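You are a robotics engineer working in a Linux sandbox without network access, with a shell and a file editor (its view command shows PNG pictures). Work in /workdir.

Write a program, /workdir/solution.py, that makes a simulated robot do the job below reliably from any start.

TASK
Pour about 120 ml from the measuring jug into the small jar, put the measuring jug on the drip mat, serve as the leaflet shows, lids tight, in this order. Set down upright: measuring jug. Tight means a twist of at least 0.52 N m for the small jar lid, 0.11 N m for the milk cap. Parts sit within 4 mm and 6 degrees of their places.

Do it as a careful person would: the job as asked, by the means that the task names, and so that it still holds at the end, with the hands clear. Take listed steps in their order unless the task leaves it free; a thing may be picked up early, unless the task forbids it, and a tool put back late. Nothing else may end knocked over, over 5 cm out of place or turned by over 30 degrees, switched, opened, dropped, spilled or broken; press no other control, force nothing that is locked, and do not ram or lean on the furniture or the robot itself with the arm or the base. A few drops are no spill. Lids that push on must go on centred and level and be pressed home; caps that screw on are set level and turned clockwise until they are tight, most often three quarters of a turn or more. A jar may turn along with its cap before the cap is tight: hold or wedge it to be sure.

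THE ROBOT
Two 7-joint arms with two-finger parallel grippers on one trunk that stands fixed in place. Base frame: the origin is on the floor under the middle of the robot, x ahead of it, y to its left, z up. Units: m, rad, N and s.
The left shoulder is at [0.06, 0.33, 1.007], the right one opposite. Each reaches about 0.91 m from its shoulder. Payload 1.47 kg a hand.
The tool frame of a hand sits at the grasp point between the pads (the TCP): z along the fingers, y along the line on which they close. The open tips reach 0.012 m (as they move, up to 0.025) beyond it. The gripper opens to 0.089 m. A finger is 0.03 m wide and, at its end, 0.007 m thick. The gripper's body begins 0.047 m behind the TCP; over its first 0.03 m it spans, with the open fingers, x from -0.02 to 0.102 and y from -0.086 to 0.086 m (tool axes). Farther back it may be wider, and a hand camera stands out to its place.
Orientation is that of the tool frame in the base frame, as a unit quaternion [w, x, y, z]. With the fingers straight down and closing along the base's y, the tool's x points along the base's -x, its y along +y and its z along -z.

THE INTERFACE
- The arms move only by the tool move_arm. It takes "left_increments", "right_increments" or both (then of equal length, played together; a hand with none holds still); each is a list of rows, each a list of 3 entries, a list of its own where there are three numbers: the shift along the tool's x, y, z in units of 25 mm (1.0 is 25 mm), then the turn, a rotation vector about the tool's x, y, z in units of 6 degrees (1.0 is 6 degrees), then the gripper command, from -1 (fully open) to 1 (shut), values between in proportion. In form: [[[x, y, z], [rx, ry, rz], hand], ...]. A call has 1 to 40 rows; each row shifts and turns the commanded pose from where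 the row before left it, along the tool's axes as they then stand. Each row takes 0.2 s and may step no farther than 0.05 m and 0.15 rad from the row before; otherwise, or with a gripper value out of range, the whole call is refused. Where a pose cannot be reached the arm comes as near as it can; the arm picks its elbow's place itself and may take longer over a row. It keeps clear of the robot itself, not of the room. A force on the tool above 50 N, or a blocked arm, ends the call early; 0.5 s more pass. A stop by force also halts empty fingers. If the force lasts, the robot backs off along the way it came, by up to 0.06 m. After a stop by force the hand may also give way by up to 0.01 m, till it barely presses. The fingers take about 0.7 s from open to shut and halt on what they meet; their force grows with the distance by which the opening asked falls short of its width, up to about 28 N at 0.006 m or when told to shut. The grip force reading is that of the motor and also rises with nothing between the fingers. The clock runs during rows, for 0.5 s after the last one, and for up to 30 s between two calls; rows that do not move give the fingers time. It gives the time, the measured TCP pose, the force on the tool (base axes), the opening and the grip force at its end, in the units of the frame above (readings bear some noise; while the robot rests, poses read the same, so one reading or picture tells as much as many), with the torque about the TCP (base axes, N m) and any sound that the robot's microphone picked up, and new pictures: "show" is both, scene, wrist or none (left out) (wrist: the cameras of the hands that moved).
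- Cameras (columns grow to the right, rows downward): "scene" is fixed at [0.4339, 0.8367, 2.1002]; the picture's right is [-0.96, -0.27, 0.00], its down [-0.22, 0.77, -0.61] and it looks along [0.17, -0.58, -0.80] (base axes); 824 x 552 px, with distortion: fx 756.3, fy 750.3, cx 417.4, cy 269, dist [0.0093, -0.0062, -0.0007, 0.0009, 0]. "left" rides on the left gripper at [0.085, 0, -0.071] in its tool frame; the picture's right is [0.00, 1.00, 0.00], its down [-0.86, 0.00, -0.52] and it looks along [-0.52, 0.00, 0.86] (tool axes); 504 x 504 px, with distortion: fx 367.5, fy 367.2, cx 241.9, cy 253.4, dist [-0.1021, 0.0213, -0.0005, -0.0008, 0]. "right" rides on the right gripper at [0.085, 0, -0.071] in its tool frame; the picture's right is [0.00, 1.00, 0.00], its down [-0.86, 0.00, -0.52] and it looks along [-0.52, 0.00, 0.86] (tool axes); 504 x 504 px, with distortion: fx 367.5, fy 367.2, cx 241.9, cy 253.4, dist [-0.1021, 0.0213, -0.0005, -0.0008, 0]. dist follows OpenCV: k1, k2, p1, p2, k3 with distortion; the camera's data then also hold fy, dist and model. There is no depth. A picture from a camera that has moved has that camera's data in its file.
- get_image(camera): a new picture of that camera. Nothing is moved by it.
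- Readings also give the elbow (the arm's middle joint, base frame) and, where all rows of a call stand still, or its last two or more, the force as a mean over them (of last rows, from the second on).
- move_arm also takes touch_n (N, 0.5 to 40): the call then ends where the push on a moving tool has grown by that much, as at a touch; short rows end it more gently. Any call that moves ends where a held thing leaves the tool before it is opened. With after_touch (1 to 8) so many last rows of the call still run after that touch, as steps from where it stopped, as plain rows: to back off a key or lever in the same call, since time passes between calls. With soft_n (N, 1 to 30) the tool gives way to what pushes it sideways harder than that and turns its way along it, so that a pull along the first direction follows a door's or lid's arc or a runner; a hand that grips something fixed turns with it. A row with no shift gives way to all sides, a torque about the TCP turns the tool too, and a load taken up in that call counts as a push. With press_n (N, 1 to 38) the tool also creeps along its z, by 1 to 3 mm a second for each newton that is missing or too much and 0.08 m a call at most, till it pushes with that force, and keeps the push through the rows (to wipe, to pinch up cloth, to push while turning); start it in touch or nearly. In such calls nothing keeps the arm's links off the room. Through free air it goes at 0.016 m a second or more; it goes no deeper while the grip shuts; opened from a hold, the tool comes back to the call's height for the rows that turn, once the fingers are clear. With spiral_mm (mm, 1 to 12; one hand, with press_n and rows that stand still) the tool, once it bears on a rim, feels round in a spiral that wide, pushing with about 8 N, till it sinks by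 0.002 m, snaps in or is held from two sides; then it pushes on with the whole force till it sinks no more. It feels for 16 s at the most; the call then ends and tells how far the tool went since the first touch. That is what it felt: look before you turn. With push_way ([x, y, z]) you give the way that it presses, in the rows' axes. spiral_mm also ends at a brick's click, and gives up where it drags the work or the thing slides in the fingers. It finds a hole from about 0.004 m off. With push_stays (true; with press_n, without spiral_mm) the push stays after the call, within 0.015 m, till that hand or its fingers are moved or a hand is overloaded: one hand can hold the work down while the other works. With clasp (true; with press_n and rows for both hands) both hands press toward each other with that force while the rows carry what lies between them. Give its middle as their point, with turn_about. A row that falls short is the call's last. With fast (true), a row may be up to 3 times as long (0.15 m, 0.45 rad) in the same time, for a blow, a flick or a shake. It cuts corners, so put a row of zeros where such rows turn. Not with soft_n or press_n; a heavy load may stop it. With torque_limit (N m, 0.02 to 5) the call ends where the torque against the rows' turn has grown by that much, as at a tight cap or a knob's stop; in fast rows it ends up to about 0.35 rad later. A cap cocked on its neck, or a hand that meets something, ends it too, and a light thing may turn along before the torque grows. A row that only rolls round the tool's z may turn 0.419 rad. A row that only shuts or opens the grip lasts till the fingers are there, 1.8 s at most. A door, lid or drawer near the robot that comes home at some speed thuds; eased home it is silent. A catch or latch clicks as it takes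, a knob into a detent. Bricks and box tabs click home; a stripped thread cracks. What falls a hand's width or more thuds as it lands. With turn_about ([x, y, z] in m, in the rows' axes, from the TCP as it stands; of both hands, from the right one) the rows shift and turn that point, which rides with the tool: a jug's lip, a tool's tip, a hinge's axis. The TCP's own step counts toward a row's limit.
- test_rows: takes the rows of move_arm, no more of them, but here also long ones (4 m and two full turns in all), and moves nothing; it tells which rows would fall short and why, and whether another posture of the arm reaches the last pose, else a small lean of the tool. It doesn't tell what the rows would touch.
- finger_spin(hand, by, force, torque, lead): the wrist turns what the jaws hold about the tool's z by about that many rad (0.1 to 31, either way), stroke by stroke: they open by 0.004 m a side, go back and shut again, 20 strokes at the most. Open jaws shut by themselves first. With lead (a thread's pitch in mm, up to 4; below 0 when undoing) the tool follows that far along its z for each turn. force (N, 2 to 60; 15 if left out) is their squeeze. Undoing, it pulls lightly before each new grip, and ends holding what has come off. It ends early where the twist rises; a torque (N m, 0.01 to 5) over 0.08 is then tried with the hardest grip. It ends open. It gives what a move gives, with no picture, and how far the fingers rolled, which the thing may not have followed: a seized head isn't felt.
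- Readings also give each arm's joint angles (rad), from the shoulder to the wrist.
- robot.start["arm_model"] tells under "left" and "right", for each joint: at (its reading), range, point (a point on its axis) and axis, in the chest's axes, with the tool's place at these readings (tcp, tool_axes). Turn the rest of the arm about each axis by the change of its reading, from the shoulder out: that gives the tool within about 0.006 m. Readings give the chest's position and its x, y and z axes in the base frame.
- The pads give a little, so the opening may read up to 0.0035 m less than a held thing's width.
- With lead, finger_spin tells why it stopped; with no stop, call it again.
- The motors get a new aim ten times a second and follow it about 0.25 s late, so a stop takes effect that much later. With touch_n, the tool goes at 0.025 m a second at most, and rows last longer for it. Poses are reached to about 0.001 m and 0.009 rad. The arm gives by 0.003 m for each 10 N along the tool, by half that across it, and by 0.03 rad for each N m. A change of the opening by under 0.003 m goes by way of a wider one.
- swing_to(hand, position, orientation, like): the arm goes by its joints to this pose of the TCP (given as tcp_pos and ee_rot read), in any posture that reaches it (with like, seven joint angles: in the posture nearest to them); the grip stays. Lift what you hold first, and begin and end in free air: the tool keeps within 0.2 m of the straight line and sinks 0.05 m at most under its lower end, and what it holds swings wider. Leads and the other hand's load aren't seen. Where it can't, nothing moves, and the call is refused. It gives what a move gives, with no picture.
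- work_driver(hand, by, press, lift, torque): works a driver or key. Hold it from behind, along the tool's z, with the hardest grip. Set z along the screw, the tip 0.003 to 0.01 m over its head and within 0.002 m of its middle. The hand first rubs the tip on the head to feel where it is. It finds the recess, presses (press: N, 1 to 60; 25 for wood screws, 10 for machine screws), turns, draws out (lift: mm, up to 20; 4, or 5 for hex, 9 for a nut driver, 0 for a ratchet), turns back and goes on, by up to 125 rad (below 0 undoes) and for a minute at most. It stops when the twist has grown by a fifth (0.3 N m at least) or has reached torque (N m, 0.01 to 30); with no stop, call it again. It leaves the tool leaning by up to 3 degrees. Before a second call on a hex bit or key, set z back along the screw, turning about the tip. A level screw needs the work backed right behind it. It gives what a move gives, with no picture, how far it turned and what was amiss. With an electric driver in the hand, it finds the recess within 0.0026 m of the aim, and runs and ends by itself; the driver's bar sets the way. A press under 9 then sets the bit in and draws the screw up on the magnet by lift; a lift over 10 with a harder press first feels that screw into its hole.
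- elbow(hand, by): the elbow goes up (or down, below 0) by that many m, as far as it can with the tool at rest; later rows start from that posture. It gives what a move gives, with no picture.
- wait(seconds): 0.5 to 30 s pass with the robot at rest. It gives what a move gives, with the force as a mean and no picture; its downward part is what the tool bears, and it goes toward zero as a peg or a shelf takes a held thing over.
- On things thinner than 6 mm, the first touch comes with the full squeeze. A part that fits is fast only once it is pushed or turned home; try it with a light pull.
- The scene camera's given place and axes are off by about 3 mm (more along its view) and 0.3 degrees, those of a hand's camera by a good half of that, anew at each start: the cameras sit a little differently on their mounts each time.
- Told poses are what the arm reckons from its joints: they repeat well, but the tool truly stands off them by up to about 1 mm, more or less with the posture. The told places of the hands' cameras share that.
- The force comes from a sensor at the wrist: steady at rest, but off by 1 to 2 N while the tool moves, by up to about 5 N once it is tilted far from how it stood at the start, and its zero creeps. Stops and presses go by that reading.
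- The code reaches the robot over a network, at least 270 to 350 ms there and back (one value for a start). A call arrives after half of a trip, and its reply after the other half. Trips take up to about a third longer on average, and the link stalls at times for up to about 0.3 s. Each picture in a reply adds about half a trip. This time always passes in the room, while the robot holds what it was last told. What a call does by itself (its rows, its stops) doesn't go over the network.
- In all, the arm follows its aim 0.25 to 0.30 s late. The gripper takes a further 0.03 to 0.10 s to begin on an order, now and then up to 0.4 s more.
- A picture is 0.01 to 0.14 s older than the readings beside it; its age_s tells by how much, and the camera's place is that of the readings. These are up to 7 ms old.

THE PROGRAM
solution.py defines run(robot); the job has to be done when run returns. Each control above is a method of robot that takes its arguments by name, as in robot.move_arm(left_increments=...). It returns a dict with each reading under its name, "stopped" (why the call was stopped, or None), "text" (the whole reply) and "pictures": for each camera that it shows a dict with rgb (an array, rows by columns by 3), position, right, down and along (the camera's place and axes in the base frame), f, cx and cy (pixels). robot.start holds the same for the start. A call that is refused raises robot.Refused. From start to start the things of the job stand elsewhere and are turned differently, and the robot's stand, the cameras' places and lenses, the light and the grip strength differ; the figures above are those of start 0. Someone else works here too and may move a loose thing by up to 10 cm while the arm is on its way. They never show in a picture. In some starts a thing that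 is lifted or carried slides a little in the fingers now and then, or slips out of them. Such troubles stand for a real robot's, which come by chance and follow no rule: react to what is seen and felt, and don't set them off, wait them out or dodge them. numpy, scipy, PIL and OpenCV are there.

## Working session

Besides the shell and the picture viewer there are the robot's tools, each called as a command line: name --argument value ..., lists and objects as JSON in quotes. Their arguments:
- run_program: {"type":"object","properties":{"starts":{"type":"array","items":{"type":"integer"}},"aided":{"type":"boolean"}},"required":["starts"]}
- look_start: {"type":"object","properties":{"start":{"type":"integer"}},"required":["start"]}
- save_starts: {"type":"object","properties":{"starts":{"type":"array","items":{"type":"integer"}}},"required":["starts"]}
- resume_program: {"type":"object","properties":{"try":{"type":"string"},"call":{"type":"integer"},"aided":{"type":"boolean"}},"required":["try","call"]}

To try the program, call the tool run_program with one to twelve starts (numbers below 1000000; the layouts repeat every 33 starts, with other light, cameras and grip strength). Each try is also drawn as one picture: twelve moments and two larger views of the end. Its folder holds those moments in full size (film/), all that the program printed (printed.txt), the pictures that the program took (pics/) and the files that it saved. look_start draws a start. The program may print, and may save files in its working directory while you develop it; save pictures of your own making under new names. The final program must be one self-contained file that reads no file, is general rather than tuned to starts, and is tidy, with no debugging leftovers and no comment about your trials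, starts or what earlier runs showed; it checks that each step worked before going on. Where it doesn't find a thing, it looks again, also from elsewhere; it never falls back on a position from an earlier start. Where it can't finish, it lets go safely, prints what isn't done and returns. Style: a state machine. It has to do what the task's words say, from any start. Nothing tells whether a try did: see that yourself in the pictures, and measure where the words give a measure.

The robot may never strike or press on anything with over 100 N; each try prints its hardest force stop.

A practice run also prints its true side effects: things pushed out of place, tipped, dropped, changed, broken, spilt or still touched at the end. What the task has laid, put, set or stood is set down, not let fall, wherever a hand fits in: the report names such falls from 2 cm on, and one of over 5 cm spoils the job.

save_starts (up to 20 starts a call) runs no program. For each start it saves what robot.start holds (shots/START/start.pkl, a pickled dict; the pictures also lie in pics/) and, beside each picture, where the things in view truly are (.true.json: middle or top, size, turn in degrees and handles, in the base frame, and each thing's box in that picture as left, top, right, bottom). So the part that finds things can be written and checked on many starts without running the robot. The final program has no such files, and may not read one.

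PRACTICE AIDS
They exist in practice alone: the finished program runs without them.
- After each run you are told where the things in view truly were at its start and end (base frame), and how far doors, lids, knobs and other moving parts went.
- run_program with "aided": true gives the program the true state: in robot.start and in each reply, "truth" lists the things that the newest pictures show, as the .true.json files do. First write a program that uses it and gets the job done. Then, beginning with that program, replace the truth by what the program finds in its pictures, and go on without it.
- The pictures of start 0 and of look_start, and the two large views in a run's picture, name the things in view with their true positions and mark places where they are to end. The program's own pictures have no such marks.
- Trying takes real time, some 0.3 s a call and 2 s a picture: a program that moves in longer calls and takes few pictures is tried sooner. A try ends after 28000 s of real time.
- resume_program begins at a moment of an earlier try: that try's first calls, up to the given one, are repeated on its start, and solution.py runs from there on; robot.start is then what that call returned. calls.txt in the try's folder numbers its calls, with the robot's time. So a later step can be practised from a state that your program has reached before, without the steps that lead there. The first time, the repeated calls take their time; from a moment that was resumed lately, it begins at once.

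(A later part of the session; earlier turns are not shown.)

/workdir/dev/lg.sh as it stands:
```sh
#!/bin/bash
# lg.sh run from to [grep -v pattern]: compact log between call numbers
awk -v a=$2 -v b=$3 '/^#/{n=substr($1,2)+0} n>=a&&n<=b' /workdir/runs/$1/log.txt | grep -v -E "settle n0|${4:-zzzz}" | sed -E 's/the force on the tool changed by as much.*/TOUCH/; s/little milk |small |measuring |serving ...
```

run_program --starts '[231,232,233,235,236,237,238,242,250,253,254,258]' --aided true

```text
start 231: the program ran to its end; ended at 1117 s after 607 calls; force stops 0; side effects: none; picture: runs/026_start231/film.png
truly, at the start (base frame, m): measuring jug middle [0.904, 0.159, 0.961], turned 118.0 degrees; small jar middle [0.503, -0.255, 0.951], turned 87.0 degrees; drip mat middle [0.656, -0.28, 0.903], turned 95.0 degrees; little milk bottle middle [0.564, 0.381, 0.937], turned -133.0 degrees; syrup vial middle [0.508, 0.215, 0.931], turned 93.0 degrees; steel straw middle [0.589, -0.051, 0.988], turned -89.0 degrees; wooden stirrer middle [0.589, -0.091, 0.983], turned -89.0 degrees; order tag middle [0.587, 0.031, 0.931], turned -89.0 degrees; small jar lid middle [0.502, -0.271, 0.998], turned 87.0 degrees; milk cap middle [0.49, -0.008, 0.907], turned 10.0 degrees; vial cork middle [0.651, 0.375, 0.91], turned -94.0 degrees; pump collar middle [0.51, -0.15, 0.909], turned -84.0 degrees; garnish holder middle [0.586, 0.113, 0.915], turned -89.0 degrees
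truly, at the end (base frame, m): measuring jug middle [0.65, -0.264, 0.965], turned 112.0 degrees; small jar middle [0.718, 0.186, 0.965], turned 89.0 degrees; drip mat middle [0.656, -0.28, 0.903], turned 95.0 degrees; little milk bottle middle [0.732, 0.075, 0.949], turned -15.0 degrees; syrup vial middle [0.736, 0.014, 0.943], turned 78.0 degrees; steel straw middle [0.75, -0.042, 0.984], turned -44.0 degrees; wooden stirrer middle [0.695, -0.043, 0.979], turned -73.0 degrees; order tag middle [0.676, 0.04, 0.937], turned -90.0 degrees; small jar lid middle [0.718, 0.17, 1.012], turned -74.0 degrees; milk cap middle [0.732, 0.075, 0.982], turned -39.0 degrees; vial cork middle [0.736, 0.014, 0.975], turned -139.0 degrees
truly, parts that move: blender speed dial turns from 0 (shut) to 120 (open) degrees: 0 at the start, 0 to 0 on the way, 0 at the end; pulse key slides from 0 (shut) to 2 (open) mm: -0 at the start, -0 to -0 on the way, -0 at the end; frothing disc turns from 0 (shut) to 360 (open) degrees: 0 at the start, 0 to 0 on the way, 0 at the end; drive coupling turns from 0 (shut) to 360 (open) degrees: 0 at the start, 0 to 0 on the way, 0 at the end; waffle heat dial turns from 0 (shut) to 210 (open) degrees: 0 at the start, 0 to 0 on the way, 0 at the end; waffle iron lid turns from 0 (shut) to 86 (open) degrees: -0 at the start, -0 to -0 on the way, -0 at the end; top counter unit drawer slides from 0 (shut) to 475 (open) mm: 0 at the start, 0 to 0 on the way, 0 at the end; second counter unit drawer slides from 0 (shut) to 475 (open) mm: 0 at the start, 0 to 0 on the way, 0 at the end
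[#607 pic88] The order is served.

start 232: the program ran to its end; ended at 1163 s after 620 calls; force stops 0; side effects: none; picture: runs/026_start232/film.png
truly, at the start (base frame, m): measuring jug middle [0.734, 0.234, 0.961], turned -81.0 degrees; small jar middle [0.514, -0.263, 0.951], turned 140.0 degrees; drip mat middle [0.54, -0.045, 0.903], turned -90.0 degrees; little milk bottle middle [0.339, 0.392, 0.937], turned -15.0 degrees; syrup vial middle [0.526, 0.443, 0.914], turned -89.0 degrees; steel straw middle [0.452, 0.088, 0.988], turned -91.0 degrees; wooden stirrer middle [0.451, 0.048, 0.983], turned -91.0 degrees; order tag middle [0.454, 0.17, 0.931], turned -91.0 degrees; small jar lid middle [0.526, -0.274, 0.998], turned 140.0 degrees; milk cap middle [0.487, 0.378, 0.915], turned 141.0 degrees; vial cork middle [0.331, 0.328, 0.91], turned -18.0 degrees; pump collar middle [0.36, -0.05, 0.909], turned -84.0 degrees; waffle heat dial middle [0.582, -0.169, 0.964], turned to 0.0 degrees (shut 0.0, open 210.0); garnish holder middle [0.455, 0.252, 0.915], turned -91.0 degrees
truly, at the end (base frame, m): measuring jug middle [0.526, -0.054, 0.965], turned -151.0 degrees; small jar middle [0.565, 0.286, 0.965], turned 91.0 degrees; drip mat middle [0.54, -0.045, 0.903], turned -90.0 degrees; little milk bottle middle [0.582, 0.175, 0.949], turned 167.0 degrees; syrup vial middle [0.586, 0.114, 0.943], turned 157.0 degrees; steel straw middle [0.599, 0.057, 0.984], turned -59.0 degrees; wooden stirrer middle [0.545, 0.058, 0.979], turned -61.0 degrees; order tag middle [0.526, 0.14, 0.937], turned -90.0 degrees; small jar lid middle [0.565, 0.271, 1.012], turned -104.0 degrees; milk cap middle [0.582, 0.175, 0.982], turned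 173.0 degrees; vial cork middle [0.586, 0.114, 0.975], turned 11.0 degrees; jar lid middle [0.54, 0.752, 1.026], turned 146.0 degrees; jar mug middle [0.526, 0.762, 0.964], turned 146.0 degrees
truly, parts that move: waffle heat dial turns from 0 (shut) to 210 (open) degrees: 0 at the start, 0 to 0 on the way, 0 at the end; blender speed dial turns from 0 (shut) to 120 (open) degrees: 0 at the start, 0 to 0 on the way, 0 at the end; frothing disc turns from 0 (shut) to 360 (open) degrees: 0 at the start, 0 to 0 on the way, 0 at the end; waffle iron lid turns from 0 (shut) to 86 (open) degrees: -0 at the start, -0 to -0 on the way, -0 at the end; top counter unit drawer slides from 0 (shut) to 475 (open) mm: 0 at the start, 0 to 0 on the way, 0 at the end; second counter unit drawer slides from 0 (shut) to 475 (open) mm: 0 at the start, 0 to 0 on the way, 0 at the end; pulse key slides from 0 (shut) to 2 (open) mm: -0 at the start, -0 to -0 on the way, -0 at the end; right counter cupboard door turns from 0 (shut) to 108 (open) degrees: 0 at the start, 0 to 0 on the way, 0 at the end
[#620 pic103] The order is served.

start 233: the program ran to its end; ended at 1031 s after 574 calls; force stops 0; side effects: none; picture: runs/026_start233/film.png
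truly, at the start (base frame, m): measuring jug middle [0.809, 0.096, 0.961], turned -31.0 degrees; small jar middle [0.468, -0.368, 0.951], turned 87.0 degrees; drip mat middle [0.59, -0.195, 0.903], turned -90.0 degrees; little milk bottle middle [0.508, 0.128, 0.945], turned 72.0 degrees; syrup vial middle [0.474, -0.212, 0.931], turned -53.0 degrees; steel straw middle [0.48, -0.094, 0.988], turned -90.0 degrees; wooden stirrer middle [0.48, -0.134, 0.983], turned -90.0 degrees; order tag middle [0.48, -0.012, 0.931], turned -90.0 degrees; small jar lid middle [0.467, -0.384, 0.998], turned 87.0 degrees; milk cap middle [0.449, 0.402, 0.907], turned -157.0 degrees; vial cork middle [0.422, -0.026, 0.91], turned 122.0 degrees; garnish holder middle [0.48, 0.07, 0.915], turned -90.0 degrees; pump collar middle [0.41, -0.2, 0.909], turned -84.0 degrees
truly, at the end (base frame, m): measuring jug middle [0.571, -0.2, 0.965], turned -165.0 degrees; small jar middle [0.616, 0.133, 0.965], turned 89.0 degrees; drip mat middle [0.59, -0.195, 0.903], turned -90.0 degrees; little milk bottle middle [0.631, 0.024, 0.949], turned -118.0 degrees; syrup vial middle [0.636, -0.037, 0.943], turned -54.0 degrees; steel straw middle [0.649, -0.093, 0.984], turned -121.0 degrees; wooden stirrer middle [0.595, -0.093, 0.979], turned -90.0 degrees; order tag middle [0.576, -0.011, 0.937], turned -90.0 degrees; small jar lid middle [0.615, 0.118, 1.012], turned -104.0 degrees; milk cap middle [0.631, 0.024, 0.982], turned 178.0 degrees; vial cork middle [0.636, -0.037, 0.975], turned 137.0 degrees; jar lid middle [0.589, 0.564, 1.026], turned 117.0 degrees
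truly, parts that move: blender speed dial turns from 0 (shut) to 120 (open) degrees: 0 at the start, 0 to 0 on the way, 0 at the end; pulse key slides from 0 (shut) to 2 (open) mm: -0 at the start, -0 to -0 on the way, -0 at the end; frothing disc turns from 0 (shut) to 360 (open) degrees: 0 at the start, 0 to 0 on the way, 0 at the end; drive coupling turns from 0 (shut) to 360 (open) degrees: 0 at the start, 0 to 0 on the way, 0 at the end; waffle heat dial turns from 0 (shut) to 210 (open) degrees: 0 at the start, 0 to 0 on the way, 0 at the end; waffle iron lid turns from 0 (shut) to 86 (open) degrees: -0 at the start, -0 to -0 on the way, -0 at the end; top counter unit drawer slides from 0 (shut) to 475 (open) mm: 0 at the start, 0 to 0 on the way, 0 at the end; right counter cupboard door turns from 0 (shut) to 108 (open) degrees: 0 at the start, 0 to 0 on the way, 0 at the end
[#574 pic92] The order is served.

start 235: the program ran to its end; ended at 998 s after 526 calls; force stops 0; side effects: none; picture: runs/026_start235/film.png
truly, at the start (base frame, m): measuring jug middle [0.778, 0.0, 0.961], turned -101.0 degrees; small jar middle [0.531, -0.326, 0.951], turned -134.0 degrees; drip mat middle [0.566, -0.194, 0.903], turned -177.0 degrees; little milk bottle middle [0.375, -0.057, 0.937], turned -49.0 degrees; syrup vial middle [0.502, 0.13, 0.939], turned -73.0 degrees; steel straw middle [0.473, -0.053, 0.988], turned -91.0 degrees; wooden stirrer middle [0.473, -0.093, 0.983], turned -91.0 degrees; order tag middle [0.474, 0.029, 0.931], turned -91.0 degrees; small jar lid middle [0.542, -0.315, 0.998], turned -134.0 degrees; milk cap middle [0.53, 0.409, 0.907], turned 96.0 degrees; vial cork middle [0.372, 0.244, 0.91], turned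 -58.0 degrees; pump collar middle [0.41, -0.15, 0.909], turned -84.0 degrees; garnish holder middle [0.475, 0.111, 0.915], turned -91.0 degrees; waffle heat dial middle [0.632, -0.269, 0.964], turned to 0.0 degrees (shut 0.0, open 210.0)
truly, at the end (base frame, m): measuring jug middle [0.555, -0.2, 0.965], turned -149.0 degrees; small jar middle [0.617, 0.184, 0.965], turned 89.0 degrees; drip mat middle [0.567, -0.194, 0.903], turned -177.0 degrees; little milk bottle middle [0.631, 0.074, 0.949], turned 172.0 degrees; syrup vial middle [0.635, 0.013, 0.943], turned -69.0 degrees; steel straw middle [0.649, -0.043, 0.984], turned -119.0 degrees; wooden stirrer middle [0.595, -0.043, 0.979], turned -91.0 degrees; order tag middle [0.576, 0.04, 0.937], turned -90.0 degrees; small jar lid middle [0.617, 0.169, 1.012], turned -76.0 degrees; milk cap middle [0.631, 0.074, 0.982], turned 37.0 degrees; vial cork middle [0.635, 0.013, 0.975], turned -103.0 degrees; jar lid middle [0.586, 0.615, 1.026], turned 112.0 degrees
truly, parts that move: waffle heat dial turns from 0 (shut) to 210 (open) degrees: 0 at the start, 0 to 0 on the way, 0 at the end; blender speed dial turns from 0 (shut) to 120 (open) degrees: 0 at the start, 0 to 0 on the way, 0 at the end; pulse key slides from 0 (shut) to 2 (open) mm: -0 at the start, -0 to -0 on the way, -0 at the end; frothing disc turns from 0 (shut) to 360 (open) degrees: 0 at the start, 0 to 0 on the way, 0 at the end; waffle iron lid turns from 0 (shut) to 86 (open) degrees: -0 at the start, -0 to -0 on the way, -0 at the end; second counter unit drawer slides from 0 (shut) to 475 (open) mm: 0 at the start, 0 to 0 on the way, 0 at the end; top counter unit drawer slides from 0 (shut) to 475 (open) mm: 0 at the start, 0 to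 0 on the way, 0 at the end; right counter cupboard door turns from 0 (shut) to 108 (open) degrees: 0 at the start, 0 to 0 on the way, 0 at the end
[#526 pic86] The order is served.

start 236: the program ran to its end; ended at 1164 s after 620 calls; force stops 0; side effects: none; picture: runs/026_start236/film.png
truly, at the start (base frame, m): measuring jug middle [0.804, 0.215, 0.961], turned 136.0 degrees; small jar middle [0.417, -0.288, 0.951], turned -53.0 degrees; drip mat middle [0.804, 0.049, 0.903], turned 94.0 degrees; little milk bottle middle [0.379, 0.126, 0.937], turned 178.0 degrees; syrup vial middle [0.528, 0.206, 0.931], turned -90.0 degrees; steel straw middle [0.472, 0.002, 0.988], turned -90.0 degrees; wooden stirrer middle [0.472, -0.038, 0.983], turned -90.0 degrees; order tag middle [0.472, 0.084, 0.931], turned -90.0 degrees; small jar lid middle [0.408, -0.276, 0.998], turned -53.0 degrees; milk cap middle [0.556, 0.395, 0.907], turned 56.0 degrees; vial cork middle [0.538, 0.154, 0.91], turned 11.0 degrees; pump collar middle [0.41, -0.1, 0.909], turned -84.0 degrees; waffle heat dial middle [0.632, -0.219, 0.964], turned to 0.0 degrees (shut 0.0, open 210.0); garnish holder middle [0.473, 0.166, 0.915], turned -90.0 degrees
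truly, at the end (base frame, m): measuring jug middle [0.785, 0.053, 0.965], turned 167.0 degrees; small jar middle [0.615, 0.233, 0.965], turned 90.0 degrees; drip mat middle [0.804, 0.049, 0.903], turned 94.0 degrees; little milk bottle middle [0.631, 0.124, 0.949], turned 37.0 degrees; syrup vial middle [0.635, 0.063, 0.943], turned -132.0 degrees; steel straw middle [0.649, 0.008, 0.984], turned -54.0 degrees; wooden stirrer middle [0.596, 0.008, 0.979], turned -76.0 degrees; order tag middle [0.575, 0.09, 0.937], turned -90.0 degrees; small jar lid middle [0.615, 0.218, 1.012], turned -13.0 degrees; milk cap middle [0.631, 0.124, 0.982], turned 66.0 degrees; vial cork middle [0.635, 0.063, 0.975], turned 47.0 degrees; jar lid middle [0.591, 0.704, 1.026], turned 139.0 degrees
truly, parts that move: waffle heat dial turns from 0 (shut) to 210 (open) degrees: 0 at the start, 0 to 0 on the way, 0 at the end; blender speed dial turns from 0 (shut) to 120 (open) degrees: 0 at the start, 0 to 0 on the way, 0 at the end; pulse key slides from 0 (shut) to 2 (open) mm: -0 at the start, -0 to -0 on the way, -0 at the end; frothing disc turns from 0 (shut) to 360 (open) degrees: 0 at the start, 0 to 0 on the way, 0 at the end; drive coupling turns from 0 (shut) to 360 (open) degrees: 0 at the start, 0 to 0 on the way, 0 at the end; waffle iron lid turns from 0 (shut) to 86 (open) degrees: -0 at the start, -0 to -0 on the way, -0 at the end; top counter unit drawer slides from 0 (shut) to 475 (open) mm: 0 at the start, 0 to 0 on the way, 0 at the end; right counter cupboard door turns from 0 (shut) to 108 (open) degrees: 0 at the start, 0 to 0 on the way, 0 at the end
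[#620 pic99] The order is served.

start 237: the program ran to its end; ended at 1292 s after 670 calls; force stops 0; side effects: none; picture: runs/026_start237/film.png
truly, at the start (base frame, m): measuring jug middle [0.822, 0.258, 0.961], turned -67.0 degrees; small jar middle [0.461, -0.141, 0.951], turned 154.0 degrees; drip mat middle [0.632, -0.063, 0.903], turned -86.0 degrees; little milk bottle middle [0.547, 0.493, 0.92], turned 165.0 degrees; syrup vial middle [0.401, 0.178, 0.914], turned 81.0 degrees; steel straw middle [0.453, 0.051, 0.988], turned -99.0 degrees; wooden stirrer middle [0.446, 0.012, 0.983], turned -99.0 degrees; order tag middle [0.466, 0.132, 0.931], turned -99.0 degrees; small jar lid middle [0.475, -0.148, 0.998], turned 154.0 degrees; milk cap middle [0.464, 0.342, 0.913], turned -113.0 degrees; vial cork middle [0.569, 0.071, 0.91], turned 170.0 degrees; pump collar middle [0.46, -0.05, 0.909], turned -84.0 degrees
truly, at the end (base frame, m): measuring jug middle [0.617, -0.059, 0.965], turned 168.0 degrees; small jar middle [0.665, 0.285, 0.965], turned 90.0 degrees; drip mat middle [0.632, -0.063, 0.903], turned -86.0 degrees; little milk bottle middle [0.681, 0.176, 0.949], turned 124.0 degrees; syrup vial middle [0.685, 0.115, 0.943], turned -101.0 degrees; steel straw middle [0.699, 0.058, 0.984], turned -45.0 degrees; wooden stirrer middle [0.646, 0.059, 0.979], turned -93.0 degrees; order tag middle [0.626, 0.14, 0.937], turned -90.0 degrees; small jar lid middle [0.665, 0.269, 1.012], turned -147.0 degrees; milk cap middle [0.681, 0.176, 0.982], turned 16.0 degrees; vial cork middle [0.685, 0.115, 0.975], turned -176.0 degrees
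truly, parts that move: blender speed dial turns from 0 (shut) to 120 (open) degrees: 0 at the start, 0 to 0 on the way, 0 at the end; pulse key slides from 0 (shut) to 2 (open) mm: -0 at the start, -0 to -0 on the way, -0 at the end; frothing disc turns from 0 (shut) to 360 (open) degrees: 0 at the start, 0 to 0 on the way, 0 at the end; drive coupling turns from 0 (shut) to 360 (open) degrees: 0 at the start, 0 to 0 on the way, 0 at the end; waffle heat dial turns from 0 (shut) to 210 (open) degrees: 0 at the start, 0 to 0 on the way, 0 at the end; waffle iron lid turns from 0 (shut) to 86 (open) degrees: -0 at the start, -0 to -0 on the way, -0 at the end; top counter unit drawer slides from 0 (shut) to 475 (open) mm: 0 at the start, 0 to 0 on the way, 0 at the end; second counter unit drawer slides from 0 (shut) to 475 (open) mm: 0 at the start, 0 to 0 on the way, 0 at the end
[#670 pic114] The order is served.

start 238: the program ran to its end; ended at 989 s after 548 calls; force stops 0; side effects: none; picture: runs/026_start238/film.png
truly, at the start (base frame, m): measuring jug middle [0.632, 0.32, 0.961], turned -53.0 degrees; small jar middle [0.457, -0.282, 0.951], turned 13.0 degrees; drip mat middle [0.814, -0.042, 0.903], turned -31.0 degrees; little milk bottle middle [0.48, 0.389, 0.937], turned -47.0 degrees; syrup vial middle [0.421, -0.063, 0.931], turned -48.0 degrees; steel straw middle [0.496, -0.074, 0.988], turned -89.0 degrees; wooden stirrer middle [0.497, -0.114, 0.983], turned -89.0 degrees; order tag middle [0.495, 0.008, 0.931], turned -89.0 degrees; small jar lid middle [0.442, -0.286, 0.998], turned 13.0 degrees; milk cap middle [0.4, 0.019, 0.907], turned 153.0 degrees; vial cork middle [0.422, 0.182, 0.91], turned -161.0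 degrees; pump collar middle [0.41, -0.15, 0.909], turned -84.0 degrees; garnish holder middle [0.493, 0.09, 0.915], turned -89.0 degrees; waffle heat dial middle [0.632, -0.269, 0.964], turned to 0.0 degrees (shut 0.0, open 210.0)
truly, at the end (base frame, m): measuring jug middle [0.801, -0.052, 0.965], turned -152.0 degrees; small jar middle [0.617, 0.187, 0.965], turned 88.0 degrees; drip mat middle [0.814, -0.042, 0.903], turned -31.0 degrees; little milk bottle middle [0.631, 0.075, 0.949], turned 60.0 degrees; syrup vial middle [0.636, 0.014, 0.943], turned -47.0 degrees; steel straw middle [0.65, -0.043, 0.984], turned -62.0 degrees; wooden stirrer middle [0.595, -0.042, 0.979], turned -64.0 degrees; order tag middle [0.576, 0.04, 0.937], turned -90.0 degrees; small jar lid middle [0.616, 0.171, 1.012], turned -60.0 degrees; milk cap middle [0.631, 0.075, 0.982], turned 125.0 degrees; vial cork middle [0.636, 0.014, 0.975], turned -132.0 degrees
truly, parts that move: waffle heat dial turns from 0 (shut) to 210 (open) degrees: 0 at the start, 0 to 0 on the way, 0 at the end; blender speed dial turns from 0 (shut) to 120 (open) degrees: 0 at the start, 0 to 0 on the way, 0 at the end; pulse key slides from 0 (shut) to 2 (open) mm: -0 at the start, -0 to -0 on the way, -0 at the end; frothing disc turns from 0 (shut) to 360 (open) degrees: 0 at the start, 0 to 0 on the way, 0 at the end; waffle iron lid turns from 0 (shut) to 86 (open) degrees: -0 at the start, -0 to -0 on the way, -0 at the end; top counter unit drawer slides from 0 (shut) to 475 (open) mm: 0 at the start, 0 to 0 on the way, 0 at the end; right counter cupboard door turns from 0 (shut) to 108 (open) degrees: 0 at the start, 0 to 0 on the way, 0 at the end; drive coupling turns from 0 (shut)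 to 360 (open) degrees: 0 at the start, 0 to 0 on the way, 0 at the end
[#548 pic89] The order is served.

start 242: the program ran to its end; ended at 1080 s after 574 calls; force stops 0; side effects: none; picture: runs/026_start242/film.png
truly, at the start (base frame, m): measuring jug middle [0.738, 0.017, 0.961], turned 126.0 degrees; small jar middle [0.369, -0.162, 0.951], turned -6.0 degrees; drip mat middle [0.535, -0.053, 0.903], turned -91.0 degrees; little milk bottle middle [0.468, 0.484, 0.937], turned 103.0 degrees; syrup vial middle [0.442, -0.088, 0.914], turned -86.0 degrees; steel straw middle [0.43, 0.056, 0.988], turned -90.0 degrees; wooden stirrer middle [0.43, 0.016, 0.983], turned -90.0 degrees; order tag middle [0.43, 0.138, 0.931], turned -90.0 degrees; small jar lid middle [0.353, -0.16, 0.998], turned -6.0 degrees; milk cap middle [0.45, 0.199, 0.915], turned -117.0 degrees; vial cork middle [0.32, 0.134, 0.91], turned -176.0 degrees; pump collar middle [0.36, -0.05, 0.909], turned -84.0 degrees; garnish holder middle [0.43, 0.22, 0.915], turned -90.0 degrees; serving board middle [0.565, 0.18, 0.913], turned -90.0 degrees
truly, at the end (base frame, m): measuring jug middle [0.539, -0.038, 0.965], turned 73.0 degrees; small jar middle [0.566, 0.286, 0.965], turned 91.0 degrees; drip mat middle [0.535, -0.053, 0.903], turned -91.0 degrees; little milk bottle middle [0.581, 0.174, 0.949], turned -158.0 degrees; syrup vial middle [0.586, 0.114, 0.943], turned 124.0 degrees; steel straw middle [0.6, 0.058, 0.984], turned -46.0 degrees; wooden stirrer middle [0.546, 0.058, 0.979], turned -66.0 degrees; order tag middle [0.526, 0.14, 0.937], turned -90.0 degrees; small jar lid middle [0.566, 0.271, 1.012], turned -144.0 degrees; milk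 cap middle [0.581, 0.174, 0.982], turned -137.0 degrees; vial cork middle [0.586, 0.114, 0.975], turned -128.0 degrees
truly, parts that move: blender speed dial turns from 0 (shut) to 120 (open) degrees: 0 at the start, 0 to 0 on the way, 0 at the end; frothing disc turns from 0 (shut) to 360 (open) degrees: 0 at the start, 0 to 0 on the way, 0 at the end; waffle heat dial turns from 0 (shut) to 210 (open) degrees: 0 at the start, 0 to 0 on the way, 0 at the end; pulse key slides from 0 (shut) to 2 (open) mm: -0 at the start, -0 to -0 on the way, -0 at the end; waffle iron lid turns from 0 (shut) to 86 (open) degrees: -0 at the start, -0 to -0 on the way, -0 at the end; top counter unit drawer slides from 0 (shut) to 475 (open) mm: 0 at the start, 0 to 0 on the way, 0 at the end; right counter cupboard door turns from 0 (shut) to 108 (open) degrees: 0 at the start, 0 to 0 on the way, 0 at the end; drive coupling turns from 0 (shut) to 360 (open) degrees: 0 at the start, 0 to 0 on the way, 0 at the end
[#463 pic73] fit_cork: the cork is in doubt: the fingers shut to 0 mm
[#574 pic94] The order is served.

start 250: the program ran to its end; ended at 1421 s after 600 calls; force stops 0; side effects: spilled 97 ml or g; something was spilt; picture: runs/026_start250/film.png
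truly, at the start (base frame, m): measuring jug middle [0.802, 0.343, 0.961], turned 94.0 degrees; small jar middle [0.53, -0.207, 0.951], turned 155.0 degrees; drip mat middle [0.795, 0.105, 0.903], turned 146.0 degrees; little milk bottle middle [0.423, 0.294, 0.937], turned 77.0 degrees; syrup vial middle [0.376, 0.353, 0.931], turned 24.0 degrees; steel straw middle [0.504, 0.081, 0.988], turned -88.0 degrees; wooden stirrer middle [0.505, 0.041, 0.983], turned -88.0 degrees; order tag middle [0.5, 0.163, 0.931], turned -88.0 degrees; small jar lid middle [0.545, -0.213, 0.998], turned 155.0 degrees; milk cap middle [0.527, 0.422, 0.914], turned 176.0 degrees; vial cork middle [0.426, 0.156, 0.91], turned 143.0 degrees; pump collar middle [0.41, 0.0, 0.909], turned -84.0 degrees; garnish holder middle [0.497, 0.245, 0.915], turned -88.0 degrees; serving board middle [0.615, 0.23, 0.913], turned -90.0 degrees; waffle heat dial middle [0.632, -0.119, 0.964], turned to 0.0 degrees (shut 0.0, open 210.0)
truly, at the end (base frame, m): 
truly, parts that move: waffle heat dial turns from 0 (shut) to 210 (open) degrees: 0 at the start, 0 to 0 on the way, 0 at the end; blender speed dial turns from 0 (shut) to 120 (open) degrees: 0 at the start, 0 to 0 on the way, 0 at the end; frothing disc turns from 0 (shut) to 360 (open) degrees: 0 at the start, 0 to 0 on the way, 0 at the end; drive coupling turns from 0 (shut) to 360 (open) degrees: 0 at the start, 0 to 0 on the way, 0 at the end; waffle iron lid turns from 0 (shut) to 86 (open) degrees: -0 at the start, -0 to -0 on the way, -0 at the end; top counter unit drawer slides from 0 (shut) to 475 (open) mm: 0 at the start, 0 to 0 on the way, 0 at the end
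[#141 pic27] pour: the small jar is in doubt: it is not seen in its place
[#215 pic43] seat_jar: the left arm was stopped on its way: stopped (left hand): the held thing left the tool; the commanded pose is now the measured one
[#259 pic55] seat_jar: the small jar is in doubt: it was not found
[#301 pic67] seat_jar: the small jar is in doubt: it was not found
[#344 pic79] seat_jar: the small jar is in doubt: it was not found
[#387 pic91] seat_jar: the small jar is in doubt: it was not found
[#429 pic103] seat_jar: the small jar is in doubt: it was not found
[#471 pic115] seat_jar: the small jar is in doubt: it was not found
[#516 pic127] seat_jar: the small jar is in doubt: it was not found
[#559 pic139] seat_jar: the small jar is in doubt: it was not found
[#599 pic151] seat_jar: the small jar is in doubt: it was not found
[#600 pic151] Not done: small jar, jar lid, milk bottle, milk cap, syrup vial, cork, straw, stirrer, order tag

start 253: the program ran to its end; ended at 1019 s after 542 calls; force stops 0; side effects: none; picture: runs/026_start253/film.png
truly, at the start (base frame, m): measuring jug middle [0.795, 0.126, 0.961], turned 145.0 degrees; small jar middle [0.519, -0.228, 0.951], turned -103.0 degrees; drip mat middle [0.526, -0.084, 0.903], turned -2.0 degrees; little milk bottle middle [0.391, 0.265, 0.937], turned -42.0 degrees; syrup vial middle [0.541, 0.072, 0.93], turned 45.0 degrees; steel straw middle [0.48, 0.056, 0.988], turned -90.0 degrees; wooden stirrer middle [0.48, 0.016, 0.983], turned -90.0 degrees; order tag middle [0.48, 0.138, 0.931], turned -90.0 degrees; small jar lid middle [0.523, -0.213, 0.998], turned -103.0 degrees; milk cap middle [0.571, 0.429, 0.907], turned -18.0 degrees; vial cork middle [0.526, 0.135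, 0.91], turned 159.0 degrees; pump collar middle [0.41, -0.05, 0.909], turned -84.0 degrees; garnish holder middle [0.48, 0.22, 0.915], turned -90.0 degrees
truly, at the end (base frame, m): measuring jug middle [0.531, -0.066, 0.965], turned 73.0 degrees; small jar middle [0.615, 0.286, 0.965], turned 92.0 degrees; drip mat middle [0.526, -0.084, 0.903], turned -2.0 degrees; little milk bottle middle [0.631, 0.175, 0.949], turned -167.0 degrees; syrup vial middle [0.636, 0.114, 0.943], turned 69.0 degrees; steel straw middle [0.65, 0.057, 0.984], turned -165.0 degrees; wooden stirrer middle [0.596, 0.057, 0.979], turned -90.0 degrees; order tag middle [0.576, 0.139, 0.937], turned -90.0 degrees; small jar lid middle [0.615, 0.27, 1.012], turned 21.0 degrees; milk cap middle [0.631, 0.175, 0.982], turned 39.0 degrees; vial cork middle [0.636, 0.114, 0.975], turned -111.0 degrees
truly, parts that move: blender speed dial turns from 0 (shut) to 120 (open) degrees: 0 at the start, 0 to 0 on the way, 0 at the end; pulse key slides from 0 (shut) to 2 (open) mm: -0 at the start, -0 to -0 on the way, -0 at the end; frothing disc turns from 0 (shut) to 360 (open) degrees: 0 at the start, 0 to 0 on the way, 0 at the end; drive coupling turns from 0 (shut) to 360 (open) degrees: 0 at the start, 0 to 0 on the way, 0 at the end; waffle heat dial turns from 0 (shut) to 210 (open) degrees: 0 at the start, 0 to 0 on the way, 0 at the end; waffle iron lid turns from 0 (shut) to 86 (open) degrees: -0 at the start, -0 to -0 on the way, -0 at the end; top counter unit drawer slides from 0 (shut) to 475 (open) mm: 0 at the start, 0 to 0 on the way, 0 at the end; right counter cupboard door turns from 0 (shut) to 108 (open) degrees: 0 at the start, 0 to 0 on the way, 0 at the end
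[#542 pic92] The order is served.

start 254: the program ran to its end; ended at 1000 s after 547 calls; force stops 0; side effects: none; picture: runs/026_start254/film.png
truly, at the start (base frame, m): measuring jug middle [0.861, 0.232, 0.961], turned -6.0 degrees; small jar middle [0.58, -0.146, 0.951], turned -90.0 degrees; drip mat middle [0.64, 0.005, 0.903], turned -90.0 degrees; little milk bottle middle [0.444, 0.191, 0.937], turned 54.0 degrees; syrup vial middle [0.556, 0.577, 0.931], turned 170.0 degrees; steel straw middle [0.527, 0.096, 0.988], turned -90.0 degrees; wooden stirrer middle [0.527, 0.056, 0.983], turned -90.0 degrees; order tag middle [0.527, 0.178, 0.931], turned -90.0 degrees; small jar lid middle [0.58, -0.13, 0.998], turned -90.0 degrees; milk cap middle [0.61, 0.468, 0.907], turned 91.0 degrees; vial cork middle [0.403, 0.329, 0.91], turned 76.0 degrees; pump collar middle [0.46, 0.0, 0.909], turned -84.0 degrees; garnish holder middle [0.528, 0.26, 0.915], turned -90.0 degrees
truly, at the end (base frame, m): measuring jug middle [0.644, 0.021, 0.965], turned 75.0 degrees; small jar middle [0.664, 0.334, 0.965], turned 90.0 degrees; drip mat middle [0.64, 0.005, 0.903], turned -90.0 degrees; little milk bottle middle [0.681, 0.224, 0.949], turned -47.0 degrees; syrup vial middle [0.685, 0.163, 0.943], turned 125.0 degrees; steel straw middle [0.699, 0.108, 0.984], turned -29.0 degrees; wooden stirrer middle [0.645, 0.107, 0.979], turned -60.0 degrees; order tag middle [0.625, 0.19, 0.937], turned -90.0 degrees; small jar lid middle [0.664, 0.319, 1.012], turned -161.0 degrees; milk cap middle [0.681, 0.224, 0.982], turned 155.0 degrees; vial cork middle [0.685, 0.163, 0.975], turned 121.0 degrees
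truly, parts that move: blender speed dial turns from 0 (shut) to 120 (open) degrees: 0 at the start, 0 to 0 on the way, 0 at the end; pulse key slides from 0 (shut) to 2 (open) mm: -0 at the start, -0 to -0 on the way, -0 at the end; frothing disc turns from 0 (shut) to 360 (open) degrees: 0 at the start, 0 to 0 on the way, 0 at the end; drive coupling turns from 0 (shut) to 360 (open) degrees: 0 at the start, 0 to 0 on the way, 0 at the end; waffle heat dial turns from 0 (shut) to 210 (open) degrees: 0 at the start, 0 to 0 on the way, 0 at the end; waffle iron lid turns from 0 (shut) to 86 (open) degrees: -0 at the start, -0 to -0 on the way, -0 at the end; top counter unit drawer slides from 0 (shut) to 475 (open) mm: 0 at the start, 0 to 0 on the way, 0 at the end; blender hood turns from 0 (shut) to 98 (open) degrees: -0 at the start, -0 to -0 on the way, -0 at the end
[#547 pic90] The order is served.

start 258: the program ran to its end; ended at 1308 s after 669 calls; force stops 0; side effects: none; picture: runs/026_start258/film.png
truly, at the start (base frame, m): measuring jug middle [0.782, -0.073, 0.961], turned 98.0 degrees; small jar middle [0.461, -0.342, 0.951], turned -150.0 degrees; drip mat middle [0.537, -0.169, 0.903], turned 173.0 degrees; little milk bottle middle [0.475, 0.422, 0.92], turned -180.0 degrees; syrup vial middle [0.413, 0.16, 0.914], turned 88.0 degrees; steel straw middle [0.489, -0.026, 0.988], turned -89.0 degrees; wooden stirrer middle [0.49, -0.066, 0.983], turned -89.0 degrees; order tag middle [0.488, 0.056, 0.931], turned -89.0 degrees; small jar lid middle [0.475, -0.334, 0.998], turned -150.0 degrees; milk cap middle [0.367, 0.349, 0.907], turned -44.0 degrees; vial cork middle [0.517, 0.099, 0.918], turned -83.0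 degrees; pump collar middle [0.41, -0.15, 0.909], turned -84.0 degrees; garnish holder middle [0.487, 0.138, 0.915], turned -89.0 degrees
truly, at the end (base frame, m): measuring jug middle [0.543, -0.148, 0.965], turned 66.0 degrees; small jar middle [0.615, 0.184, 0.965], turned 88.0 degrees; drip mat middle [0.537, -0.169, 0.903], turned 173.0 degrees; little milk bottle middle [0.631, 0.075, 0.949], turned -50.0 degrees; syrup vial middle [0.636, 0.013, 0.943], turned -25.0 degrees; steel straw middle [0.649, -0.043, 0.984], turned -143.0 degrees; wooden stirrer middle [0.596, -0.042, 0.979], turned -97.0 degrees; order tag middle [0.575, 0.04, 0.937], turned -90.0 degrees; small jar lid middle [0.615, 0.169, 1.012], turned -95.0 degrees; milk cap middle [0.631, 0.075, 0.982], turned 157.0 degrees; vial cork middle [0.636, 0.013, 0.975], turned -98.0 degrees; jar lid middle [0.6, 0.676, 1.026], turned 122.0 degrees
truly, parts that move: blender speed dial turns from 0 (shut) to 120 (open) degrees: 0 at the start, 0 to 0 on the way, 0 at the end; frothing disc turns from 0 (shut) to 360 (open) degrees: 0 at the start, 0 to 0 on the way, 0 at the end; drive coupling turns from 0 (shut) to 360 (open) degrees: 0 at the start, 0 to 0 on the way, 0 at the end; waffle heat dial turns from 0 (shut) to 210 (open) degrees: 0 at the start, 0 to 0 on the way, 0 at the end; waffle iron lid turns from 0 (shut) to 86 (open) degrees: -0 at the start, -0 to -0 on the way, -0 at the end; top counter unit drawer slides from 0 (shut) to 475 (open) mm: 0 at the start, 0 to 0 on the way, 0 at the end; pulse key slides from 0 (shut) to 2 (open) mm: -0 at the start, -0 to -0 on the way, -0 at the end; blender hood turns from 0 (shut) to 98 (open) degrees: -0 at the start, -0 to -0 on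 the way, -0 at the end
[#356 pic65] fit_cap: the left arm was stopped on its way: stopped (left hand): the held thing left the tool; the commanded pose is now the measured one
[#365 pic67] fit_cap: no hand can get at the milk cap
[#365 pic67] fit_cap: no hand can get at the milk cap
[#669 pic117] The order is served.
```

```bash
cd /workdir; dev/lg.sh 026_start250 130 145 | cut -c1-260;  dev/lg.sh 026_start250 203 220 | cut -c1-260
```

```text
#132 260.3 l swing/<genexpr>/swing n0 [.6812,.1092,1.0956] [1.4,1.0,-3.1] [-.04,.01,-.2] .0111 27.8 y-27.4 
#133 262.1 l swing/<genexpr>/swing n0 [.4563,.0101,1.2195] [2.0,1.4,-2.9] [.01,.03,-.23] .0111 27.8 y-7.0 
#134 263.7 l travel/<genexpr>/swing n0 [.2888,.0516,1.1042] [1.7,1.1,-2.9] [.05,.0,-.14] .0111 28.3 y1.4 
#135 265.6 l travel/glide/move n5 [.372,.0506,1.0661] [2.1,1.3,-3.0] [.03,.01,-.16] .0111 28.1 y1.4 | P26l | INHAND jug l0.54 n1039 moved[-.2 -.6 .1] [-. -.4 .4] err(.1,-1.6,.5) yaw-1.7 lean0.3/1 was(.1,-1.7,.7) yaw-2.0 lean0.2/1
#138 270.0 r travel/<genexpr>/swing n0 [.4739,-.2327,1.045] [.5,-.3,-.9] [.09,.13,.02] .0416 .0 y-60.2 
#139 271.5 r travel/glide/move n3 [.4735,-.1923,1.0298] [.0,-.5,-.6] [.1,.08,-.04] .0416 .0 y-59.9 
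#140 272.9 r pour/grip n1 [.4734,-.1924,1.0297] [.1,-.6,-.6] [.11,.08,-.02] .0888 .1 y-59.9 | P27r | TRACK jar l0.23 c0.49 n1352 moved[12.1 .4 -.3] err(28.9,54.5,.3) yaw-14.6 lean0.0/0
!! pour: the jar is in doubt: it is not seen in its place
#142 275.2 l travel/glide/move n3 [.3713,.0504,1.1118] [1.8,1.2,-2.9] [.03,-.01,-.15] .0111 28.0 y0.8 
#143 276.9 l travel/<genexpr>/swing n0 [.3468,.509,1.1761] [.1,-2.1,-2.8] [.25,.06,.11] .0111 28.1 y76.0 
#144 278.3 l travel/<genexpr>/swing n0 [.3474,.5084,1.1758] [-.1,-2.0,-2.8] [.24,.08,.08] .0111 27.4 y75.9 
#145 280.2 r travel/glide/move n5 [.4735,-.193,1.12] [.2,-.7,-.6] [.12,.09,-.04] .0888 .1 y-60.0 

#203 402.9 l release/withdraw/move n7 [.7931,.2131,1.0104] [2.8,1.7,-1.3] [-.25,.07,-.45] .0279 .1 y-49.7 | P42l | TRACK jug l0.58 c0.74 n1259 moved[-.3 .7 .7] err(.3,-.3,.7) yaw-1.0 lean0.0/0
STATE put_jug_on_mat after call 205
STATE seat_jar after call 205
#206 408.4 l travel/glide/move n10 [.7933,.2117,1.191] [2.8,2.1,-1.4] [-.27,.06,-.44] .0279 .0 y-49.6 
#207 410.6 l travel/<genexpr>/swing n0 [.4093,-.0787,1.1024] [.0,-.6,.3] [.11,.0,.02] .0279 .0 y-59.1 
#208 412.7 l travel/glide/move n5 [.4099,-.1624,1.0675] [.0,-.7,.0] [.11,.01,.01] .0279 .1 y-59.2 
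#209 414.2 l seize/close_on/grip n1 [.4099,-.1626,1.0676] [.0,-.7,.2] [.1,-.01,.02] .0712 .1 y-59.2 | P43l | TRACK jar l0.69 c0.49 n1677 moved[-.4 -.8 -.4] err(.3,-.7,-.0) yaw3.3 lean0.0/0
#211 415.9 l seize/close_on/move n1 [.4094,-.1631,1.0535] [.0,-.8,.3] [.13,.01,.02] .0712 .1 y-58.6 
#212 418.8 l seize/close_on/reach_in n10 touch_n=7 [.4093,-.1628,1.0071] [.1,-.8,.4] [.13,.01,.02] .0712 .1 y-58.7 
#213 420.9 l close_on/squeeze/grip n1 [.409,-.163,1.0075] [.1,-.4,.1] [.08,.02,.01] .0565 27.8 y-59.1 
#214 422.8 l lift/withdraw/move n5 [.4097,-.1633,1.0519] [.1,-.7,-3.0] [.09,.0,.02] .0565 28.3 y-59.1 
#215 426.4 l travel/<genexpr>/swing n0 [.4018,.1285,1.2001] [-.1,-.8,.0] [.13,-.01,.02] .0 22.6 y-89.0 the held thing left the tool; the commanded pose is now the {'heard': 'thud'} heard: t
!! seat_jar: the left arm was stopped on its way: stopped (left hand): the held thing left the tool; the commanded pose is now the measured one
#216 427.9 l recover/free_hands/grip n1 [.4018,.1283,1.1999] [-.1,-.6,.1] [.1,-.01,.02] .0199 .0 y-89.0 
#217 430.3 l travel/<genexpr>/swing n0 [.3191,.2722,1.1482] [2.9,1.8,-1.2] [-.25,.11,-.44] .0199 .0 y-59.8 
#218 431.8 l locate/look_at/grip n1 [.3189,.2719,1.1479] [2.6,1.6,-1.3] [-.24,.1,-.4] .0888 .1 y-59.8 | P44l | FIND jar 1p q0.37 h0 [.434 .128 .908] err? cpu2.5
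#220 438.2 l travel/<genexpr>/swing n0 [.3581,.1487,1.0926] [.0,-.3,-.1] [.04,.0,.01] .0888 .1 y165.0 
```

```bash
cd /workdir && dev/lg.sh 026_start242 456 482 | cut -c1-260;  dev/lg.sh 026_start258 348 420 | cut -c1-230 | grep -v "travel/.*y[-0-9.]* *$" | head -30
```

```text
#457 880.7 l travel/<genexpr>/swing n0 [.3196,.1329,1.0404] [-.4,.5,.3] [-.09,-.03,.0] .0416 .1 y90.0 
#458 882.2 l travel/glide/move n3 [.3197,.1344,.9946] [-.6,.2,.5] [-.05,-.07,.0] .0416 .1 y89.9 
#459 883.2 l seize/close_on/grip n1 [.32,.1343,.9947] [-.5,.5,.5] [-.09,-.05,.0] .0377 .0 y90.0 | P73l | TRACK cork l0.64 c0.51 n272 moved[-.3 -.3 .] err(-.3,-.6,.5) lean0.0/0
#461 884.9 l seize/close_on/move n1 [.3196,.1336,.9801] [-.4,.4,.5] [-.07,-.04,.01] .0377 .1 y90.0 
#462 887.8 l seize/close_on/reach_in n10 touch_n=7 [.3199,.1333,.9351] [-.6,.6,.6] [-.1,-.06,.0] .0377 .0 y90.0 
#463 889.3 l close_on/squeeze/grip n1 [.3202,.1331,.9354] [-.4,.4,.8] [-.07,-.04,.0] .0 22.5 y90.0 
!! fit_cork: the cork is in doubt: the fingers shut to 0 mm
#464 890.6 l recover/free_hands/grip n1 [.3201,.1331,.9354] [-.5,.4,.6] [-.07,-.05,.0] .02 .0 y90.0 
#465 892.9 l free_hands/withdraw/move n7 [.3198,.1331,.9958] [-.5,.5,.5] [-.07,-.05,.0] .02 .1 y90.0 
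#466 894.5 l travel/glide/move n3 [.2943,.1523,1.0275] [-.6,.2,.6] [-.04,-.06,.01] .02 .0 y90.0 
#467 896.1 l travel/<genexpr>/swing n0 [.267,.2236,1.1471] [-.5,.3,.5] [-.05,-.05,.0] .02 .0 y120.0 
#468 897.8 l locate/look_at/grip n1 [.2671,.2236,1.1472] [-.6,.4,.2] [-.06,-.06,.0] .0888 .0 y120.0 | P74l | FIND cork 1p q0.71 h1 [.322 .231 .9] err(-.2,-.2,.5) lean0.0/0 cpu0.2
#470 904.0 l travel/<genexpr>/swing n0 [.2792,.2187,1.0089] [-.3,.5,.7] [-.08,-.01,-.02] .0888 .1 y-165.0 | P75l | FIND cork 2p q0.75 h1 [.322 .231 .9] err(.0,-.2,.6) lean0.0/0 cpu0.3
STATE fit_cork after call 472
#473 908.7 l travel/<genexpr>/swing n0 [.3222,.2306,.995] [-.5,.3,.5] [-.06,-.04,-.01] .0888 .0 y-164.9 
#474 910.2 l seize/close_on/grip n1 [.3219,.2306,.995] [-.6,.3,.4] [-.06,-.07,.0] .0384 .0 y-164.9 | P76l | TRACK cork l0.77 c0.74 n269 moved[. -.4 .] err(.0,-.6,.6) lean0.0/0
#476 911.8 l seize/close_on/move n1 [.3224,.2298,.9802] [-.5,.5,.5] [-.09,-.03,.0] .0384 .0 y-164.9 
#477 914.7 l seize/close_on/reach_in n10 touch_n=7 [.3219,.2311,.9355] [-.2,.5,.6] [-.1,.0,.0] .0384 .2 y-164.9 
#478 916.2 l close_on/squeeze/grip n1 [.3218,.2311,.9356] [-.3,.6,.6] [-.11,-.02,.0] .0237 27.6 y-165.1 
#479 918.1 l lift/withdraw/move n5 [.322,.2306,.9806] [-.4,.4,.4] [-.07,-.04,-.01] .0237 27.6 y-165.1 
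#480 921.7 l travel/<genexpr>/swing n0 [.5859,.1153,1.0473] [-.4,.4,.4] [-.07,-.04,.0] .0237 28.3 y-120.5 | P77l | INHAND cork l0.73 n252 moved[-.4 .1 -.3] [.1 -.4 .] err(.1,.5,.5) lean0.4/0 was(-.0,.2,.3) lean0.2/0 | TRACK vial l0.79 c0.76 n439 moved[-.6 -.5 

#350 704.5 l seize/close_on/grip n1 [.3711,.3347,.99] [.3,-.1,.2] [.01,.05,.02] .048 .0 y104.9 | P65l | TRACK cap l0.82 c0.89 n330 moved[.4 1.1 .1] err(.2,.6,.1) lean0.0/0
#352 706.2 l seize/close_on/move n1 [.3689,.3384,.9741] [.4,.0,.5] [-.01,.05,.0] .048 .0 y105.0 
#353 708.9 l seize/close_on/reach_in n9 touch_n=7 [.3679,.3464,.931] [.2,.0,.4] [.0,.02,.01] .048 .0 y105.0 
#354 710.2 l close_on/squeeze/grip n1 [.3685,.3456,.9312] [.3,-.1,.4] [.0,.05,.0] .0336 28.1 y105.1 
#355 712.1 l lift/withdraw/move n5 [.3677,.3454,.9767] [.2,.0,.5] [.0,.03,-.01] .0336 27.4 y105.1 
#356 714.7 l travel/<genexpr>/swing n0 [.5653,.1054,1.1128] [-.1,-.1,.0] [.01,-.01,-.02] .0 22.4 y15.8 the held thing left the tool; the commanded pose is now the 
!! fit_cap: the left arm was stopped on its way: stopped (left hand): the held thing left the tool; the commanded pose is now the measured one
#357 716.0 l recover/free_hands/grip n1 [.5655,.1052,1.1128] [.0,.3,.2] [-.05,-.01,-.02] .02 .0 y15.8 
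#359 720.7 l locate/look_at/grip n1 [.5164,.1971,1.1429] [.2,.3,.4] [-.05,.03,-.01] .0888 .0 y120.0 | P66l | FIND cap 1p q0.49 h1 [.657 .044 .944] err(238.6,-247.7,30.0) lean158.0/0 cpu1.7
#364 733.8 r close_up/look_at/grip n1 [.6349,.0006,1.0382] [.1,.7,-.6] [-.07,.01,-.01] .0888 .1 y-120.0 | P67r | FIND cap 2p q0.57 h1 [.647 .141 .932] err(226.4,-148.3,32.3) lean8.0/0 cpu3.1
STATE fit_cap after call 365
!! fit_cap: no hand can get at the cap
STATE fit_cap after call 365
!! fit_cap: no hand can get at the cap
#370 752.0 l travel/glide/move n9 [.6759,.0737,1.1287] [.8,-.7,.1] [.07,.06,.13] .0888 .0 y44.9 | P68l
#374 759.4 l travel/<genexpr>/swing n0 [.4442,-.0219,1.1361] [.4,.3,.1] [-.04,.07,-.01] .0888 .0 y-105.0 | P69l | OTHER POSTURE [-.35 -.05 .52 1.6 .01 1.59 -1.14] [-.063 -.044 .241 1.602 -.005 1.588 -1.131]
#377 763.4 l travel/<genexpr>/swing n0 [.5085,.25,1.1362] [.2,.5,.1] [-.06,.04,-.01] .0888 .1 y-74.9 | P70l
#382 773.0 r travel/<genexpr>/swing n0 [.6352,.0111,1.1271] [1.7,-.1,.2] [.03,.15,.0] .0888 .0 y-15.0 | P71r
#385 777.8 r travel/<genexpr>/swing n0 [.3881,-.0945,1.1358] [.9,.2,.1] [-.01,.14,.01] .0888 .1 y-135.1 | P72r
#388 782.4 r travel/<genexpr>/swing n0 [.4989,-.3914,1.1359] [.2,.1,-.4] [-.01,.03,.02] .0888 .1 y-74.9 | P73r | TRACK board l0.65 c0.67 n4018 moved[-1.5 -.3 -.3] err? | TRACK garnish holder l0.79 c0.81 n2768 moved[.1 -.6 -.4] err
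#392 791.6 r travel/<genexpr>/swing n0 [.5634,-.003,1.1367] [.5,1.8,-.1] [-.09,.03,-.14] .0888 .1 y60.1 | P74r | FIND cap 1p q0.48 h1 [.63 .085 .926] err(210.0,-204.4,26.0) lean0.0/0 cpu1.2
#398 806.5 l travel/<genexpr>/swing n0 [.5293,.084,.9841] [.9,.6,.7] [-.04,.1,-.1] .0888 .1 y-.1 | P75l | FIND cap 2p q0.36 h1 [.629 .071 .926] err(208.8,-218.3,26.0) lean0.0/0 cpu2.4
#402 815.5 l travel/<genexpr>/swing n0 [.6411,.0926,1.0414] [-.2,.3,.2] [-.04,-.01,-.01] .0888 .0 y60.0 | P76l | FIND cap 3p q0.42 h1 [.625 .073 .926] err(205.3,-215.6,26.0) lean0.0/0 cpu3.7
#406 824.8 l travel/<genexpr>/swing n0 [.6444,.1283,1.1269] [.5,.0,.0] [.0,.01,.0] .0888 .1 y15.0 | P77l
#410 834.3 l travel/<genexpr>/swing n0 [.3677,.0795,1.1361] [-.1,.2,.4] [-.02,-.01,-.01] .0888 .1 y180.0 | P78l
#413 838.7 l travel/<genexpr>/swing n0 [.3924,.2961,1.1359] [.1,.3,.2] [-.04,.01,-.01] .0888 .1 y-150.0 | P79l
#418 850.5 r travel/glide/move n7 [.6915,-.1275,1.1277] [.5,1.5,-1.1] [-.03,-.01,-.1] .0888 .0 y60.2 | P80r
```

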